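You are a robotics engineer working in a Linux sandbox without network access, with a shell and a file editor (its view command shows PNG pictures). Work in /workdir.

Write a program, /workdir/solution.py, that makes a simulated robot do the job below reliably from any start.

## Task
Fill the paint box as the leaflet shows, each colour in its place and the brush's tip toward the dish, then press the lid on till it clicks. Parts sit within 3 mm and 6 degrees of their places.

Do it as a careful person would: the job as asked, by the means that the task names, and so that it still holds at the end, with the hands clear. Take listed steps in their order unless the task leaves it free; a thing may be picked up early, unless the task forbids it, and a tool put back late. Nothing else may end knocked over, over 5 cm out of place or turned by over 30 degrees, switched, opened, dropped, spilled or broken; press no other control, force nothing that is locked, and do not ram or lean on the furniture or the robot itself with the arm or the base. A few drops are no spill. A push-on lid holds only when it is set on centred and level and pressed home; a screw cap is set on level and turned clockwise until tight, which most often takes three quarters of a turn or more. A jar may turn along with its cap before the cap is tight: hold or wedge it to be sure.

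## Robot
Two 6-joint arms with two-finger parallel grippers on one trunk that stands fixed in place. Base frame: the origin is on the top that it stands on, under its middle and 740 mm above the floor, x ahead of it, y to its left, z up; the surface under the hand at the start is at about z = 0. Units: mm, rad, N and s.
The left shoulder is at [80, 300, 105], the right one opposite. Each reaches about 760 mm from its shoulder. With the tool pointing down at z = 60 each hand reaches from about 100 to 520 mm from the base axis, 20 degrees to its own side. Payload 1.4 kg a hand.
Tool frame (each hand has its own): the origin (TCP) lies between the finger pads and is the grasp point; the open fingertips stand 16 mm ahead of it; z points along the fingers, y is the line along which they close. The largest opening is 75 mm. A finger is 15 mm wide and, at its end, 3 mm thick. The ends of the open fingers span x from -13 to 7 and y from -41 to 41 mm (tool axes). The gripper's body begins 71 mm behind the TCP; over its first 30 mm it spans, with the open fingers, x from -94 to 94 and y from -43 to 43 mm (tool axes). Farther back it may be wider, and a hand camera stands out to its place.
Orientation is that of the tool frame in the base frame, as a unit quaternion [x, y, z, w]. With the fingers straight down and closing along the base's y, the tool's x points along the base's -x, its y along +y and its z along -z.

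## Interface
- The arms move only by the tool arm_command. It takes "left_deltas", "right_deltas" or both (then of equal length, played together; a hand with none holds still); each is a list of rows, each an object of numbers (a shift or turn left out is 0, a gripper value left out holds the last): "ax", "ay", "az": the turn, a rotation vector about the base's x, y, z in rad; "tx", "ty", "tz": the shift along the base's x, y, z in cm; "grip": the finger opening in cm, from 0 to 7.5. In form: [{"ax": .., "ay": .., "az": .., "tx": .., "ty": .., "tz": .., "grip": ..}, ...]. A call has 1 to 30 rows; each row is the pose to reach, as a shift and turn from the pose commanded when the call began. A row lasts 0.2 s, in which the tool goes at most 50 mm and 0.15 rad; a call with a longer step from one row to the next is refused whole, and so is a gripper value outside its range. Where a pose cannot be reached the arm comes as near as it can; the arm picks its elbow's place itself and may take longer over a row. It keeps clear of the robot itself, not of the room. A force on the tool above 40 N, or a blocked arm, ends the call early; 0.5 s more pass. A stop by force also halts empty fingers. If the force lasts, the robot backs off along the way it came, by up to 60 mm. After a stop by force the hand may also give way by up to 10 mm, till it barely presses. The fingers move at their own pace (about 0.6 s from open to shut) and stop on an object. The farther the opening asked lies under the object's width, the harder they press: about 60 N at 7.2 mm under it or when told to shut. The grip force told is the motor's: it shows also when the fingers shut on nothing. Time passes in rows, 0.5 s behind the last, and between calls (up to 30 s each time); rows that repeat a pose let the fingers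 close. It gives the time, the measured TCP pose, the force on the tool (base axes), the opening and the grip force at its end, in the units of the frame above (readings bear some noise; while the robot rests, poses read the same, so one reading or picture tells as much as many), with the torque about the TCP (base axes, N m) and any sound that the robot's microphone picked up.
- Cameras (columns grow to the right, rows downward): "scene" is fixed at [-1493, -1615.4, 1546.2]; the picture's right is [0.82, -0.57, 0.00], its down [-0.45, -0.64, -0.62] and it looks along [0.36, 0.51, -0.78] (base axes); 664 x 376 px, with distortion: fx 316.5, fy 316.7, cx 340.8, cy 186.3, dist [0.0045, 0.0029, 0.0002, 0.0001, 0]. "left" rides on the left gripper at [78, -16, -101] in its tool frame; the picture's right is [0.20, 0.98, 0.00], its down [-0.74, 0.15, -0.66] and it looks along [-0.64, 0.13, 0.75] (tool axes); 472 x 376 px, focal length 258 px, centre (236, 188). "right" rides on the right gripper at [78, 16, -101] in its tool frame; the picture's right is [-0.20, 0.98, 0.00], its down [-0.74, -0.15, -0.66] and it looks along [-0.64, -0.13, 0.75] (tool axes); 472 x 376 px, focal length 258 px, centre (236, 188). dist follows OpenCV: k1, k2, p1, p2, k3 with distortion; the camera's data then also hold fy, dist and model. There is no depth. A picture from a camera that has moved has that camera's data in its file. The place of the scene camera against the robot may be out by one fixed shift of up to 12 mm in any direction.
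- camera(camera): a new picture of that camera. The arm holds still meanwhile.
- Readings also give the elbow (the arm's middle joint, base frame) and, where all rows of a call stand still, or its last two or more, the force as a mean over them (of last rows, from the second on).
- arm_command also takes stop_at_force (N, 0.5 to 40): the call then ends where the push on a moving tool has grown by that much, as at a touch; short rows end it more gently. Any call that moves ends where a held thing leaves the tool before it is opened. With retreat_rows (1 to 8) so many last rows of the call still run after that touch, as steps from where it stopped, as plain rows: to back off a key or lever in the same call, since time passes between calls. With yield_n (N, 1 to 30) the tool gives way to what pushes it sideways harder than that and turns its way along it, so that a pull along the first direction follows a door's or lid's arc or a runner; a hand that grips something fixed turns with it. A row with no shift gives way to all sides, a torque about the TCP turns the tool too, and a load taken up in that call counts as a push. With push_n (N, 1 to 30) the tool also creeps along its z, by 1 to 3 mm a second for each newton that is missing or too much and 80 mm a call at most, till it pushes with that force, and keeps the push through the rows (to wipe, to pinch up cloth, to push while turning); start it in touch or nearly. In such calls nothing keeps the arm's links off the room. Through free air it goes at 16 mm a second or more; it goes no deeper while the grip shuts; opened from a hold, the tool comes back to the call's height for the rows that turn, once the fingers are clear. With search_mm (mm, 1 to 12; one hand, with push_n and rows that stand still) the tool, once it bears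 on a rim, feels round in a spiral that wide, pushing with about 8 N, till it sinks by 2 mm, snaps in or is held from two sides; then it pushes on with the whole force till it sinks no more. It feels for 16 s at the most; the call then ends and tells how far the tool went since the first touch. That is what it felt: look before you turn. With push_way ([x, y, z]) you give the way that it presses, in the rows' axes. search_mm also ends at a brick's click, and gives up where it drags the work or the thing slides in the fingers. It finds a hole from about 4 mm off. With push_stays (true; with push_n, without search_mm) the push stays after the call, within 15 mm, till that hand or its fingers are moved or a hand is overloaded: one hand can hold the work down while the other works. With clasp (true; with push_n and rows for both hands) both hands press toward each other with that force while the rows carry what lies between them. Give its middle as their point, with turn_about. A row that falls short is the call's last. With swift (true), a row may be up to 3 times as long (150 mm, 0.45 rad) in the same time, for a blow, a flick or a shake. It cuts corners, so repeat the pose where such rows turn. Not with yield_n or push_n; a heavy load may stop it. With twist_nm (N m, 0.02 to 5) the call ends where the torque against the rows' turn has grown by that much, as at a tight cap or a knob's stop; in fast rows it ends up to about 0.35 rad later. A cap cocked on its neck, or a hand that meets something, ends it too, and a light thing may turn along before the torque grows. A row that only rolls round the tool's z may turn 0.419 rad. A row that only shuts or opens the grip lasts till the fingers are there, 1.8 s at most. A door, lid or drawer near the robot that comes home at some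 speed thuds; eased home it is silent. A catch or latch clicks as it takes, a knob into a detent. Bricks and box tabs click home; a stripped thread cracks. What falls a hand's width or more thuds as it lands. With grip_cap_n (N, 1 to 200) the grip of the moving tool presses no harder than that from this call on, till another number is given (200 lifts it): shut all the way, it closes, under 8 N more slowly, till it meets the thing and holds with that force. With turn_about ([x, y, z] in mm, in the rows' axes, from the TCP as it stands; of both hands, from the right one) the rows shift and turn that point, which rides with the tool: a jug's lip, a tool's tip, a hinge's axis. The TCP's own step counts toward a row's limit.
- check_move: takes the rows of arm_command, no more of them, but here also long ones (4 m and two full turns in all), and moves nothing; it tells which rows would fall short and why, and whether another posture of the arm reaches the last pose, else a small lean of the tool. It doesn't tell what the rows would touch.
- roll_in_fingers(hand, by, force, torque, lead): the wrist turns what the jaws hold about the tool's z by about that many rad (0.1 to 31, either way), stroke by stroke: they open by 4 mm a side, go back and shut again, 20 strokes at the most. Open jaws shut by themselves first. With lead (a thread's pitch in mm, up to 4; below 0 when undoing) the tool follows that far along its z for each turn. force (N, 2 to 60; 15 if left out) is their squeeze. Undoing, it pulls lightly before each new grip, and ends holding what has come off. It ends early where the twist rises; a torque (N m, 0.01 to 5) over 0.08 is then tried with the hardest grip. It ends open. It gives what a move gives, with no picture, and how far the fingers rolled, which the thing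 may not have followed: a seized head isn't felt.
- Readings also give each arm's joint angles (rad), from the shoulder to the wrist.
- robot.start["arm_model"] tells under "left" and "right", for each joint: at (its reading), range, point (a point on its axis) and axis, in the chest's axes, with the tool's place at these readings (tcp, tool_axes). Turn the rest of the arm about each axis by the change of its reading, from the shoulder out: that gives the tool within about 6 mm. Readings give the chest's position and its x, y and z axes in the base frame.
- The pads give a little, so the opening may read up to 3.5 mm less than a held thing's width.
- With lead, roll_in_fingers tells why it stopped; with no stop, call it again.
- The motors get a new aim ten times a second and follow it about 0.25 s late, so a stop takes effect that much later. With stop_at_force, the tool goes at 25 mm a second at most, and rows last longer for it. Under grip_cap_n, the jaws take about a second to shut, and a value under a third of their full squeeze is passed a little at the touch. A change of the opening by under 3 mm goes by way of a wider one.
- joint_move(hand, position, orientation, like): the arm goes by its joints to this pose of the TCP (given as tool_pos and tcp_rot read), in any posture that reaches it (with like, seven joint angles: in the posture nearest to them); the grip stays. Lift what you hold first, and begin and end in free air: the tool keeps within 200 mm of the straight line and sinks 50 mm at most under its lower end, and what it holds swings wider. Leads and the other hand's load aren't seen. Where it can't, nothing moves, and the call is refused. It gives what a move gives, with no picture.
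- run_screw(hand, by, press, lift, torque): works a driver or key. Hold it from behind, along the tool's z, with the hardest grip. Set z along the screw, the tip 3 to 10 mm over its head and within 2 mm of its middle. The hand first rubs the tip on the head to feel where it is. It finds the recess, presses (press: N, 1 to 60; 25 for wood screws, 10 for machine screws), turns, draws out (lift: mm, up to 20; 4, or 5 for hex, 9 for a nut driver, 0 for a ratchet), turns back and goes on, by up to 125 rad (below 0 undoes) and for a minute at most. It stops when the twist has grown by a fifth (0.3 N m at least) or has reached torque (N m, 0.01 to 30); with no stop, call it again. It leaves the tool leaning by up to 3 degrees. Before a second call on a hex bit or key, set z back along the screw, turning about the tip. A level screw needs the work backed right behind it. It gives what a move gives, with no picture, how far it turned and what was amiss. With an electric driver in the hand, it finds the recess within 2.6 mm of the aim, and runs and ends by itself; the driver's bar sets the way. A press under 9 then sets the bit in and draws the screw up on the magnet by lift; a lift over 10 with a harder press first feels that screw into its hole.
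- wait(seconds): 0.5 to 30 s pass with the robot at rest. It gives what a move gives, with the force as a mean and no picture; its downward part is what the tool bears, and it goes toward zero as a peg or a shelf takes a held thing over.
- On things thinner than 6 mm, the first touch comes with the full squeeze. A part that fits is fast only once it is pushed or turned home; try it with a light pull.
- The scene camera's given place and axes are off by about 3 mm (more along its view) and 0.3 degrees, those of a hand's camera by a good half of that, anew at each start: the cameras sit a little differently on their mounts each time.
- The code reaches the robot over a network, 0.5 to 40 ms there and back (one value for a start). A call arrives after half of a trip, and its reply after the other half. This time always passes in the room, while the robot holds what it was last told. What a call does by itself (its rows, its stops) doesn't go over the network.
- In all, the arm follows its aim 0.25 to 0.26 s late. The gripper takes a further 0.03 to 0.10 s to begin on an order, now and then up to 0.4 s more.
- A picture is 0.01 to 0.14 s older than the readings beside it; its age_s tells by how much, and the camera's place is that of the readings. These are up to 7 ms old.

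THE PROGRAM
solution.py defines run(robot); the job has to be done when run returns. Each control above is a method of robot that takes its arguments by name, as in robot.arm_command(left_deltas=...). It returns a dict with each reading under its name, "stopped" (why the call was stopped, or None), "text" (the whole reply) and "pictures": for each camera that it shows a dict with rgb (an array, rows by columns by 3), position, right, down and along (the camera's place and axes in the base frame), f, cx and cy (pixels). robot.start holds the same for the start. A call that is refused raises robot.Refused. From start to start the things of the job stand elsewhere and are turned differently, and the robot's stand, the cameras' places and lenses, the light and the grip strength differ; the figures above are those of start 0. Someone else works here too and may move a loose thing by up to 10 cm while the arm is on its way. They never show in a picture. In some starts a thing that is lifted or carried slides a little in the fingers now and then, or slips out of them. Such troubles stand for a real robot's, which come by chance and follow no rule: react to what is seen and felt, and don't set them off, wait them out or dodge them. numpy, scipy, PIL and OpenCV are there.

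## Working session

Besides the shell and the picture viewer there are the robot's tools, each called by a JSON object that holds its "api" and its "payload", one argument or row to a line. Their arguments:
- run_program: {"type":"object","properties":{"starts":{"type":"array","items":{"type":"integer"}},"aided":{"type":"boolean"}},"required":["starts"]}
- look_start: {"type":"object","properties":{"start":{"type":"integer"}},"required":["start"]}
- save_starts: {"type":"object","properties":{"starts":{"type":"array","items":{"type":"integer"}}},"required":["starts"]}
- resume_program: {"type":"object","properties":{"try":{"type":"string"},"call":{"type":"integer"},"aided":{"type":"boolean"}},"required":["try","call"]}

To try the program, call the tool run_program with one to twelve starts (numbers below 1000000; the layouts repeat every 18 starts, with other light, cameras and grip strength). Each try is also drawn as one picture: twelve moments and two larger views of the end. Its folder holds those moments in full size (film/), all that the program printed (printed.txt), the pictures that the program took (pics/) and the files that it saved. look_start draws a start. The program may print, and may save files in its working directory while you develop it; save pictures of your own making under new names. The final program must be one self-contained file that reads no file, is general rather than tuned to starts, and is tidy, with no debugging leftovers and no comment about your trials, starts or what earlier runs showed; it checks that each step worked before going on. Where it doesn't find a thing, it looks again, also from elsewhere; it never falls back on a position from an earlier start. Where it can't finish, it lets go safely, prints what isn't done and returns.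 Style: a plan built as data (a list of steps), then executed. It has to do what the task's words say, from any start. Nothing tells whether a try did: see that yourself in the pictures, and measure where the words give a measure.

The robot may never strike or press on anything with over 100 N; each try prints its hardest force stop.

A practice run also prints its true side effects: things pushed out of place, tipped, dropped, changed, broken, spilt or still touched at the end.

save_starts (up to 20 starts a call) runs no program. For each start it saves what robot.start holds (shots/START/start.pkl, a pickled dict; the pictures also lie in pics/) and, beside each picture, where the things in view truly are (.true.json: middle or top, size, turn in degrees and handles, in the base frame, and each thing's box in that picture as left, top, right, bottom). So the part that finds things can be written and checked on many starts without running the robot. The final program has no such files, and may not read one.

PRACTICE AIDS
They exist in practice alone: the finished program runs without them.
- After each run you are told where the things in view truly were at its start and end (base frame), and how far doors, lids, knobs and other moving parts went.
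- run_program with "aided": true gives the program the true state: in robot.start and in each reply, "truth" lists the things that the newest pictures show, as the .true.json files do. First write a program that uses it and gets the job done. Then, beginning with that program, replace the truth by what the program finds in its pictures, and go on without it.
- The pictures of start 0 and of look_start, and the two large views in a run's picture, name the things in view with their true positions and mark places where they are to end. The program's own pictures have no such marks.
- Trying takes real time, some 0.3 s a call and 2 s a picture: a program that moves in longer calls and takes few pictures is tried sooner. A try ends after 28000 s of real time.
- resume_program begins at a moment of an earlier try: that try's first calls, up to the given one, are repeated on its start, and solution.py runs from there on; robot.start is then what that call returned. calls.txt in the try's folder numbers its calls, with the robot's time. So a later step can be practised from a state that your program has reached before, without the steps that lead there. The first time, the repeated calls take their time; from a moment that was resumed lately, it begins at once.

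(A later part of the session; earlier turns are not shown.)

```bash
cd /workdir && ls && ls dev && wc -l src/*.py && cat dev/rec.py dev/full.py dev/n.sh dev/sum.sh && ls -d */ | head -30
```

```text
dev
pics
runs
shots
solution.py
src
start0
base0.py
base1.py
bstrip.py
build.py
bview.py
cal0.pkl
cal0.py
cal1.py
cal2.py
cal3.py
calls.py
collect1.py
crop.py
data.py
drag.py
dry.py
ed.py
full.py
geo.pkl
geo.py
jm.py
kin.py
lay.pkl
lib.py
meas.pkl
mont.py
n.sh
probe2.py
rec.py
scan.py
scanfit.py
scanfit2.py
scanfit3.py
scanfit4.py
show.py
sum.sh
tbrush.py
tdepth.py
tfind.py
tn.py
tpick.py
tplan.py
tr.py
truthrun.pkl
truthrun.py
tsurvey.py
ttrack.py
v0.py
   99 src/a_geometry.py
  120 src/b_shapes.py
  203 src/c_belief.py
  197 src/d_view.py
  315 src/e_world.py
  231 src/f_arm.py
  272 src/g_planner.py
  383 src/h_job.py
   43 src/i_plan.py
 1863 total
# ---- dev recorder
import sys, pickle, time, traceback
LOG = []
TRUTH = {}
TRUE = {'leaflet':'paint box leaflet','lid':'paint box lid','box':'paint box','rail':'pan rail','brush':'paint brush','dish':'mixing dish',**{p:p+' paint pan' for p in PAINTS}}
np.set_printoptions(precision=2, suppress=True, linewidth=200)
NOTES = open('notes.txt', 'w')
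def note(*a):
    print(len(LOG), *[np.round(x, 2) if isinstance(x, float) else x for x in a], file=NOTES, flush=True)
def tpose(n):
    t = TRUTH[TRUE[n]]; return flat(*t['centre'][:2], t['foot_top_z'][0], np.radians(t['yaw']))
def trel(n, m):
    if TRUE[n] not in TRUTH or TRUE[m] not in TRUTH: return None
    T = inverse(tpose(m)) @ tpose(n); t = TRUTH[TRUE[n]]
    return np.r_[T[:3, 3], np.degrees(wrap(yaw_of(T), np.pi)), t['tilt'], t['foot_top_z'][1]].round(1)
class Rec:
    def __init__(s, r):
        s.r = r; s.start = r.start; s.Refused = r.Refused
    def __getattr__(s, name):
        def f(**kw):
            try: o = getattr(s.r, name)(**kw)
            except s.Refused as e: note('REFUSED', name, e); raise
            for t in o.get('truth') or []: TRUTH[t['name']] = t
            fr = sys._getframe(1); who = []
            while fr and fr.f_code.co_name != 'carry_out':
                if len(fr.f_code.co_name) > 2 and fr.f_code.co_name not in ('play', 'put_in', 'bring'): who.append(fr.f_code.co_name)
                fr = fr.f_back
            LOG.append(dict(name=name, kw=kw, o=o, who='<'.join(who[:3])))
            if name == 'arm_command':
                ex = [l for l in o['text'].split('\n') if not l.startswith(('left_', 'right_', 'chest', 'clock', 'left joints', 'right joints', 'stops so far'))]
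                if ex or o['stopped']: note('REPLY', o['stopped'], ex)
            return o
        return f
def recorded(body):
    def run(robot):
        t0 = time.process_time()
        try: body(Rec(robot))
        except Exception: traceback.print_exc(); note(traceback.format_exc())
        print('calls', len(LOG), 'pics', sum(l['name'] == 'camera' for l in LOG), 'cpu', round(time.process_time() - t0))
        pickle.dump(dict(log=LOG, start=robot.start), open('log.pkl', 'wb'))
    return run
def spy(w):
    seen = {}; cur = {}
    def wrapm(o, name, after=None, before=None):
        g = getattr(o, name)
        def f(*a, **k):
            if before: before(*a)
            r = None
            try: r = g(*a, **k); return r
            finally:
                if after: after(r, *a)
        setattr(o, name, f)
    def state(r, arm):
        e = [l for l in LOG if l['name'] == 'camera'][-1]
        e['state'] = dict(side=arm.side, gap=arm.gap, mount=arm.camera.T, cam=arm.camera.pose(), need=[cur['step'].part] if cur else [], load=arm.load and arm.load.name, seen=dict(seen), poses={t.name: t.pose() for t in w.world.others()})
    def rel():
        st = cur['step']; t = w.things[st.part]
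        return six(min((offset(s, t.pose()) for s in st.seats(w.things)), key=lambda o: abs(o[5]))).round(1)
    def kit(): return ''.join({True: n[0].upper(), False: n[0], None: '-'}[seen.get(n)] for n in ('box', 'rail', cur['step'].part))
    def looked(r, arm):
        state(r, arm)
        if cur.pop('down', 0): note('  down', kit(), rel(), 'F', arm.reply[arm.side + '_wrist_force'][2], trel(cur['step'].part, 'box'))
    wrapm(w.world, 'follow', lambda r, v, t: seen.__setitem__(t.name, None if r is None else False))
    wrapm(w, 'snap', state, lambda arm: seen.clear())
    wrapm(w.world, 'take_in', lambda r, v: (seen.update({t.name: True for t in r or []}), looked(r, v.hand)))
    wrapm(w, 'search', lambda r, t: note('search', t.name, t.known, t.pose()[:3, 3].round(), TRUTH.get(TRUE[t.name], {}).get('centre')), lambda t: note('searching', t.name))
    wrapm(w, 'seize', None, lambda t, c: note('pick', t.name, c.arm.side, 'direct' if len(c.stops) > 1 else 'RELAY', 'cost', round(c.cost, 1), 'grasp', round(c.grasp.cost, 1), c.grasp.width, c.opening, t.pose()[:3, 3].round()))
    wrapm(w, 'line_up', lambda r, arm, rim: (note('  aimed', kit(), rel()), cur.__setitem__('down', 1)))
    wrapm(w, 'inspect', lambda r, arm, st: note('  inspected', kit(), cur.pop('rel', None), trel(st.part, 'box')))
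    wrapm(w, 'lift_of', lambda r, st: st is cur.get('step') and cur.__setitem__('rel', (round(float(r), 1), rel())))
    wrapm(w, 'set_aside', lambda r, arm, *a: note('aside', w.things[cur['step'].part].pose()[:3, 3].round()))
    return cur
def six(v): return np.r_[v[:3], np.degrees(v[3:])]
_Worker = Worker
def Worker(robot):
    w = _Worker(robot); cur = spy(w); cur['step'] = PLAN[0]; survey = w.survey; recover = w.recover; inspect = w.inspect
    def s(): survey(); note('missing', [n for n in w.things if not w.things[n].known])
    def r():
        e = sys.exc_info()[1]
        if e: note('SETBACK', e)
        recover()
    def i(arm, st): cur['step'] = st; inspect(arm, st)
    w.survey = s; w.recover = r; w.inspect = i
    class Done(set):
        def add(s, st):
            set.add(s, st); n = next((x for x in PLAN if x not in s and x.seat), None)
            if n: cur['step'] = n
            if st.skill.__name__ == 'review':
                E = {x.part: trel(x.part, 'box') for x in s if x.seat}
                top = dict(rail=14, brush=15, dish=18)
                bad = {n: e for n, e in E.items() if e is not None and (abs(e[5] - top.get(n, 20)) > 1.1 or n in ORDER and abs(e[0] + 17.5 - SLOTS[ORDER.index(n)]) > 2.5)}
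                note('REVIEWED', bad)
    w.done = Done()
    return w
import sys
run = recorded(run)
#!/bin/bash
# n.sh run [from to] : compact notes
awk -v a=${2:-0} -v b=${3:-99999} '$1>=a && $1<=b' /workdir/runs/$1/notes.txt | sed 's/array//; s/  */ /g; s/\. / /g; s/\.\]/]/g; s/\[ /[/g; s/ \]/]/g; s/-0 /0 /g; s/inspected/insp/' | cut -c1-${W:-150}
#!/bin/bash
# sum.sh NNN : setbacks etc. of all starts of a run
for r in /workdir/runs/$1_start*; do r=$(basename $r); echo "== $r pecks $(grep -c aimed /workdir/runs/$r/notes.txt) relays $(grep -c RELAY /workdir/runs/$r/notes.txt)"; W=${W:-120} /workdir/dev/n.sh $r | awk '/SETBACK/{if(p ~ /insp|down/)print p} /SETBACK|REVIEWED|REPLY|REFUSED|Error|search |missing \[./{print} {p=$0}' | sed 's/SETBACK the/!/; s/does not lie flat in its place/notflat/; s/is not where it was/gone/'; done
dev/
pics/
runs/
shots/
src/
start0/
```

```bash
cd /workdir && cat src/a_geometry.py src/b_shapes.py src/c_belief.py
```

```text
import itertools
from collections import Counter, defaultdict
from contextlib import suppress
from dataclasses import dataclass, replace
from functools import cache, cached_property

import cv2
import numpy as np
from scipy.linalg import block_diag
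from scipy.spatial.transform import Rotation

# ---------------------------------------------------------------- geometry (mm, rad)

X, Y, Z = np.eye(3)
DOWN = np.diag([-1.0, 1.0, -1.0])
AREA = np.array([(-20, -520), (720, 780)])  # the corners of the part of the table that is searched


def norm(v):
    return np.linalg.norm(v, axis=-1)


def unit(v):
    return v / np.maximum(norm(v), 1e-9)[..., None]


def rot(vector):
    return cv2.Rodrigues(np.asarray(vector, float))[0]


def rotvec(matrix):
    return Rotation.from_matrix(matrix).as_rotvec()


def pose(place=(0, 0, 0), axes=np.eye(3)):
    T = np.eye(4)
    T[:3, :3], T[:3, 3] = axes, place
    return T


def flat(x, y, z=0.0, yaw=0.0):
    return pose((x, y, z), rot(Z * yaw))


def inverse(T):
    return pose(-T[:3, :3].T @ T[:3, 3], T[:3, :3].T)


def carry(T, points):
    return np.asarray(points, float) @ T[:3, :3].T + T[:3, 3]


def nudged(T, step):
    """T after a small shift and turn (six numbers) in its own frame."""
    return T @ pose(step[:3], rot(step[3:]))


def offset(T, other):
    """The step for which nudged(T, step) is other."""
    D = inverse(T) @ other
    return np.r_[D[:3, 3], rotvec(D[:3, :3])]


def adjoint(T):
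    """Turns a step in the frame T into the same step in the frame that T is given in."""
    R = T[:3, :3]
    return np.block([[R, np.cross(T[:3, 3], R.T).T], [np.zeros((3, 3)), R]])


def yaw_of(T):
    return np.arctan2(T[1, 0] - T[0, 1], T[0, 0] + T[1, 1])


def tilt_of(T):
    return np.arccos(np.clip(T[2, 2], -1, 1))


def wrap(angle, period=2 * np.pi):
    return (angle + period / 2) % period - period / 2


def off_line(points, a, b):
    """How far the points lie from the line between a and b."""
    return norm(points - a - np.outer(np.clip((points - a) @ unit(b - a), 0, norm(b - a)), unit(b - a)))


def off_block(points, half):
    """How far the points lie outside a block round the origin with these half sides; below 0 inside it."""
    beyond = abs(points) - half
    return norm(np.maximum(beyond, 0)) + np.minimum(beyond.max(-1), 0)


def grid(*ranges):
    return np.array(list(itertools.product(*ranges)), float)


def swung(a, b):
    """The turn about the origin that takes the direction a to the direction b."""
    return pose(axes=rot(np.cross(unit(a), unit(b))))
# ---------------------------------------------------------------- what the things look like

# Colours as they appear where the table reads (180, 180, 180).
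PAINTS = dict(yellow=(205, 182, 55), orange=(195, 112, 52), red=(160, 50, 52), pink=(198, 133, 178),
              purple=(98, 68, 155), blue=(50, 79, 162), teal=(46, 129, 147), green=(68, 124, 72),
              brown=(94, 65, 50), black=(40, 41, 46), grey=(112, 119, 135))
COLOURS = dict(PAINTS, pine=(140, 121, 95), table=(150, 150, 150), shade=(100, 99, 98))
GLARES = (0, 16, 36)  # white that a glossy surface may add


class Outline:
    """Points along a thing's edges.

    An edge is (start, end, the side that is brighter, the side from which it shows or zero).
    With a radius, the edges are those of a rod along x and turn to face the eye.
    """

    def __init__(self, edges, channel="grey", step=2.0, radius=0.0):
        counts = [int(min(norm(b - a) / step, 12 + norm(b - a) / 8)) + 2 for a, b, _, _ in edges]
        a, b, self.bright, self.shows = (np.repeat(column, counts, 0) for column in zip(*edges))
        self.points = a + (b - a) * np.concatenate([np.linspace(0, 1, n) for n in counts])[:, None]
        self.along, self.channel, self.radius = unit(b - a), channel, radius
        self.at_once = len(self.points) - self.shows.any(1).sum() / 2

    def facing(self, eye):
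        """The outline's frame in the thing's, for an eye at that place."""
        if not self.radius:
            return np.eye(4)
        axis = Z * self.radius
        return pose(axis, rot(X * np.arctan2(-eye[1], eye[2] - self.radius))) @ pose(-axis)


def edge(a, b, bright, shows=0 * Z, trim=0.0):
    a, b = np.array(a, float), np.array(b, float)
    return a + unit(b - a) * trim, b - unit(b - a) * trim, bright, shows


def border(x0, x1, y0, y1, z, bright, shows, trim=1.5):
    """A level rectangle's edges. bright and shows: 1 for the outside, -1 for the inside."""
    sides = ((x0, y0, x1, y0, -Y), (x0, y1, x1, y1, Y), (x0, y0, x0, y1, -X), (x1, y0, x1, y1, X))
    return [edge((a, b, z), (c, d, z), out * bright, out * shows, trim) for a, b, c, d, out in sides]


def rim(x, y, z, bright, shows, trim=1.5):
    return border(-x, x, -y, y, z, bright, shows, trim)


def dark_block(x, y, z, trim):
    return rim(x, y, 0, 1, 1, trim) + rim(x, y, z, 1, -1, trim)


def recess(x0, x1, y0, y1, top, floor):
    return border(x0, x1, y0, y1, top, 1, 0, 2) + border(x0, x1, y0, y1, floor, -1, -1, 3.5)


def fingers(gap):
    """The outline of the fingers in the tool frame."""
    edges = []
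    for side in (1, -1):
        corners = [(7, 22, -52), (7, 6.7, -14.5), (7, 1.5, 14.5), (7, 0, 14.5), (-7, 0, 14.5), (-27, 0, -15)]
        shoulder, knee, nail, tip, heel, back = (corners + Y * gap / 2) * (1, side, 1)
        edges += [edge(shoulder, knee, Y * side, trim=2), edge(knee, nail, Y * side, trim=2)]
        if gap > 30:
            edges += [edge(tip, heel, -Y * side, trim=2), edge(heel, back, -Y * side, trim=2)]
    return Outline(edges)


def patch(x, y, z, step):
    """Points that fill a level rectangle with these half sides."""
    return grid(np.linspace(-x, x, int(2 * x / step) + 2), np.linspace(-y, y, int(2 * y / step) + 2), [z])


def ring(x, y, z, step):
    points = patch(x, y, z, step)
    return points[(abs(points[:, 0]) == x) | (abs(points[:, 1]) == y)]


@dataclass(eq=False)
class Kind:
    """A kind of thing. Its origin is in the middle of its underside."""
    size: tuple
    outline: Outline
    marks: tuple = ()  # a colour, points that have it, points that lack it
    period: float = np.pi  # the turn after which it looks the same
    blur: tuple = (0.12, 0.4, 0.002)  # what a fit is off by: across the view, along it, in turn
    held: Outline = None  # what still shows in the shade of the fingers


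SLOTS = 19.0 * (np.arange(10) - 4.5)
SHEET = pose((0, -96, 0), rot(X * np.radians(60)))

BOX = Kind((242, 56, 10.8),
           Outline(dark_block(121, 28, 6.2, 6) + rim(117.95, 24.66, 10.8, -1, 1, 5)
                   + recess(-114.8, 79.65, -5.9, 20.9, 10.8, 6.8) + recess(83.4, 114.3, -20.5, 20.5, 10.8, 6.8)
                   + recess(-107, 46.8, -20.6, -9.8, 10.8, 6.8)),
           ("brown", np.r_[ring(117, 24, 9, 10), patch(12, 7, 9, 7) + (64, -15, 0)], ring(127, 34, 9, 15)), 2 * np.pi)
LID = Kind((242, 56, 20.5), Outline(dark_block(121, 28, 20.2, 6) + rim(45.3, 13.4, 20.8, -1, 0)),
           ("brown", ring(115, 22, 20, 15), np.r_[ring(129, 38, 20, 30), patch(38, 7, 20, 8)]))
RAIL = Kind((193, 26, 8),
            Outline(sum((recess(x - 8.35, x + 8.35, -9.8, 9.8, 8, 4) for x in SLOTS), [])
                    + rim(96.5, 13, 8, -1, 1) + rim(96.5, 13, 0, 1, 1)),
            ("steel", patch(91, 8, 8, 12), ring(103, 20, 8, 12)))
PAN = Kind((16, 19, 11), Outline(rim(6.93, 8.44, 10.8, 1, 0, 1.2) + rim(8.14, 9.65, 11, -1, 0), "white", 1.5),
           blur=(0.1, 1.3, 0.01), held=Outline(rim(6.8, 8.3, 10.8, 1, 1, 2) + 2 * rim(8, 9.5, 0.9, -1, 1, 2), "white", 1))
DISH = Kind((30, 40, 12), Outline(rim(14.75, 19.7, 11.5, -1, 0, 3), "white"),
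            ("china", ring(12, 17, 12, 6), ring(19, 24, 12, 6)), blur=(0.2, 3.0, 0.01),
            held=Outline(2 * rim(15, 20, 1.3, -1, 1, 3), "white", 1))
HANDLE = -22 * X  # the middle of the brush's handle
BRUSH = Kind((152, 9, 9),
             Outline([edge((-70, 4.1 * side, 4.5), (28, 4.1 * side, 4.5), Y * side) for side in (1, -1)]
                     + 4 * [edge((x, -1.2, z), (x, 1.2, z), X * side) for x, z, side in ((-77.3, 4.5, -1), (33.5, 7.5, 1))],
                     "unred", radius=4.5),
             ("red", patch(51, 1, 13, 6) + HANDLE, ring(62, 11, 13, 8) + HANDLE), 2 * np.pi, (0.3, 2.0, 0.01))
TRAY = Kind((175, 135, 11), Outline(dark_block(87.5, 67.5, 9, 10), "cool"),
            ("pine", ring(78, 58, 8, 15), ring(95, 75, 8, 15)), blur=(0.8, 3.0, 0.02))
REST = Kind((88, 28, 12), None)
LEAFLET = Kind((420, 193, 265), None,  # known by the three brown lids in its lowest row
               ("brown", carry(SHEET, grid(np.add.outer((-185, -105, -52, 28, 81, 165), (0, 11, 22)).flat, [52], [0])),
                carry(SHEET, np.r_[grid((-203, -67, 67, 125, 145, 203), [52], [0]), grid(range(-180, 60, 30), [84], [0]),
                                   grid(range(-50, 190, 30), [18], [0])])), 2 * np.pi)
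# ---------------------------------------------------------------- where things are believed to be


class Belief:
    """A Kalman filter over the arms' errors and all poses. Each node keeps its own estimate."""

    def __init__(self):
        self.P, self.nodes = np.zeros((0, 0)), []

    def add(self, node, sigmas):
        self.P = block_diag(self.P, np.diag(np.square(sigmas)))
        self.nodes.append(node)
        return slice(len(self.P) - len(sigmas), len(self.P))

    def state(self):
        return self.P.copy(), [dict(vars(node)) for node in self.nodes]

    def restore(self, state):
        self.P = state[0].copy()
        for node, values in zip(self.nodes, state[1]):
            vars(node).update(values)

    def loosen(self, node, sigmas, keep=1.0):
        """Adds doubt to a node, of whose old doubt only the share keep stays."""
        self.P[node.at] *= np.reshape(keep, (-1, 1))
        self.P[:, node.at] *= keep
        self.P[node.at, node.at] += np.diag(np.square(sigmas))

    def recast(self, node, rows):
        """The node's error is from now on this mix of the errors so far."""
        self.P[node.at] = rows @ self.P
        self.P[:, node.at] = self.P @ rows.T

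    def surprise(self, rows, misses):
        return misses @ np.linalg.solve(rows @ self.P @ rows.T + np.eye(len(misses)), misses)

    def absorb(self, measure, rounds=2):
        """measure() gives rows and misses, both in units of their noise."""
        moved = np.zeros(len(self.P))
        for _ in range(rounds):
            rows, misses = measure()
            spread = rows @ self.P
            gain = np.linalg.solve(spread @ rows.T + np.eye(len(misses)), spread).T
            step = gain @ (misses + rows @ moved) - moved
            moved += step
            for node in self.nodes:
                node.shift(step[node.at])
        self.P -= gain @ spread
        self.P = (self.P + self.P.T) / 2


class Frame:
    """An estimated pose T in a parent frame, or in the base frame."""

    def __init__(self, belief, parent, T, sigmas):
        self.belief, self.parent, self.T = belief, parent, T
        self.at = belief.add(self, sigmas)

    def shift(self, step):
        self.T = nudged(self.T, step)

    def pose(self):
        return self.parent.pose() @ self.T if self.parent else self.T

    def rows(self):
        """How the pose depends on all the errors."""
        if self.parent:
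            rows = adjoint(inverse(self.T)) @ self.parent.rows()
        else:
            rows = np.zeros((6, len(self.belief.P)))
        rows[:, self.at] = np.eye(6)
        return rows

    def seen_from(self, other):
        """The pose in another frame, and its rows."""
        if other is None:
            return self.pose(), self.rows()
        T = inverse(other.pose()) @ self.pose()
        return T, self.rows() - adjoint(inverse(T)) @ other.rows()

    def attach(self, parent):
        self.T, rows = self.seen_from(parent)
        self.parent = parent
        self.belief.recast(self, rows)

    def loosen(self, sigmas, keep=1.0):
        self.belief.loosen(self, sigmas, keep)

    def assume(self, parent, T, sigmas):
        self.parent, self.T = parent, T
        self.loosen(sigmas, keep=0.0)


JOINTS = [0, 1, 3, 4, 5, 6]


class Chain:
    """An arm's kinematics, as its motors have them."""

    def __init__(self, start, side):
        model = start["arm_model"][side]
        chest = pose(start["chest position"], np.transpose(start["chest axes"]))
        self.zero = np.array(model["at"])[JOINTS]
        self.low, self.high = np.array(model["range"])[JOINTS].T
        self.points = carry(chest, model["point"])[JOINTS]
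        self.axes = unit(np.array(model["axis"])[JOINTS] @ chest[:3, :3].T)
        self.tool = chest @ pose(model["tcp"], rot(rotvec(np.transpose(model["tool_axes"]))))

    def links(self, q):
        """The tool's pose, and each joint's axis and a point on it."""
        T, axes, points = np.eye(4), np.empty((6, 3)), np.empty((6, 3))
        for i, (axis, point) in enumerate(zip(self.axes, self.points)):
            axes[i], points[i] = T[:3, :3] @ axis, carry(T, point)
            R = rot(axis * (q[i] - self.zero[i]))
            T = T @ pose(point - R @ point, R)
        return T @ self.tool, axes, points

    def reach(self, q):
        """The tool's pose, and its step (in its own frame) for a step of each joint."""
        T, axes, points = self.links(q)
        return T, np.c_[np.cross(axes, T[:3, 3] - points) @ T[:3, :3], axes @ T[:3, :3]].T

    def solve(self, T, q, margin=0.0):
        """The joints near q that reach T and keep that margin to their limits, or None."""
        scale = np.array([1, 1, 1, 200, 200, 200])
        for _ in range(25):
            now, steps = self.reach(q)
            miss, steps = scale * offset(now, T), scale[:, None] * steps
            if norm(miss) < 0.01:
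                return q
            change = np.linalg.solve(steps.T @ steps + 25 * np.eye(6), steps.T @ miss)
            q, before = np.clip(q + change / max(1, abs(change).max() / 0.5), self.low + margin, self.high - margin), q
            if abs(q - before).max() < 1e-4 * min(norm(miss), 10):
                break
        return None


class Linkage:
    """An arm's true kinematics: each joint is off by an offset, a slope, its play and its sag."""

    MIDDLE = np.array([0, 0, 1.6, 1, 1.57, 0])
    PLAY = 1e-3 * np.array([2.7, 1.0, 1.0, 2, 2, 2])
    USUAL = 1e-3 * np.array([[0] * 6, [0] * 6, [-2.5, -0.2, -0.8, -1.8, -2, -2], [0] * 6])
    DOUBT = 1e-3 * np.array([[15, 20, 25, 30, 30, 55], [15] * 6, [0.8] * 6, [0, 15, 15, 15, 15, 0]])

    def __init__(self, belief, chain):
        self.belief, self.chain, self.errors = belief, chain, self.USUAL.flatten()
        self.at = belief.add(self, self.DOUBT.ravel())
        self.place(chain.zero, np.zeros(6))

    def causes(self, q, play):
        T, steps = self.chain.reach(q)
        lever = -T[2, :3] @ steps[:3] / 300
        return np.hstack([np.eye(6), np.diag(q - self.MIDDLE), np.diag(play), np.diag(lever)])

    def place(self, q, play):
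        self.q, self.play, self.mix = q, play, self.causes(q, play)
        self.shift(0)

    def shift(self, step):
        self.errors = self.errors + step
        self.T, self.steps = self.chain.reach(self.q + self.mix @ self.errors)

    def pose(self):
        return self.T

    def rows(self):
        rows = np.zeros((6, len(self.belief.P)))
        rows[:, self.at] = self.steps @ self.mix
        return rows


class Hand:
    """The estimated frames of one hand: its tool and its camera."""

    MOUNT = pose((77.5, -16.1, -100.8), rot((-0.5996, -0.4881, 1.3036)))
    WANDER = np.array([0.8, 0.8, 0.8, 0.004, 0.004, 0.004])

    def __init__(self, belief, start, side):
        self.side, self.sign = side, 1 if side == "left" else -1
        self.chain = Chain(start, side)
        self.linkage = Linkage(belief, self.chain)
        self.tool = Frame(belief, self.linkage, np.eye(4), self.WANDER)
        mount = np.diag([1, self.sign, 1, 1]) @ self.MOUNT @ np.diag([self.sign, 1, 1, 1])
        self.camera = Frame(belief, self.tool, mount, [1.7, 1.7, 2.5, 0.003, 0.003, 0.003])
        self.gap, self.load = start[side + "_finger_gap"], None

    def read(self, reply):
        """Takes in a reply's readings. The tool's place is read more finely than the joints."""
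        q = np.array(reply[self.side + "_joint angles"])[JOINTS]
        told = pose(reply[self.side + "_tool_pos"], Rotation.from_quat(reply[self.side + "_tcp_rot"]).as_matrix())
        T, steps = self.chain.reach(q)
        weighed = steps.T / np.array([0.08, 0.08, 0.08, 8e-4, 8e-4, 8e-4]) ** 2
        q = q + np.linalg.solve(weighed @ steps + np.eye(6) / 7e-4 ** 2, weighed @ offset(T, told))
        self.gap = reply[self.side + "_finger_gap"]
        self.place(q, np.clip(self.linkage.play + (q - self.linkage.q) / Linkage.PLAY, -1, 1))

    def place(self, q, play):
        """What the linkage leaves unexplained changes as the joints move."""
        keep = np.exp(-(norm(q - self.linkage.q) + 0.005) / 0.6)
        self.linkage.place(q, play)
        self.tool.T = nudged(np.eye(4), keep * offset(np.eye(4), self.tool.T))
        self.tool.loosen(self.WANDER * np.sqrt(1 - keep ** 2), keep)
```

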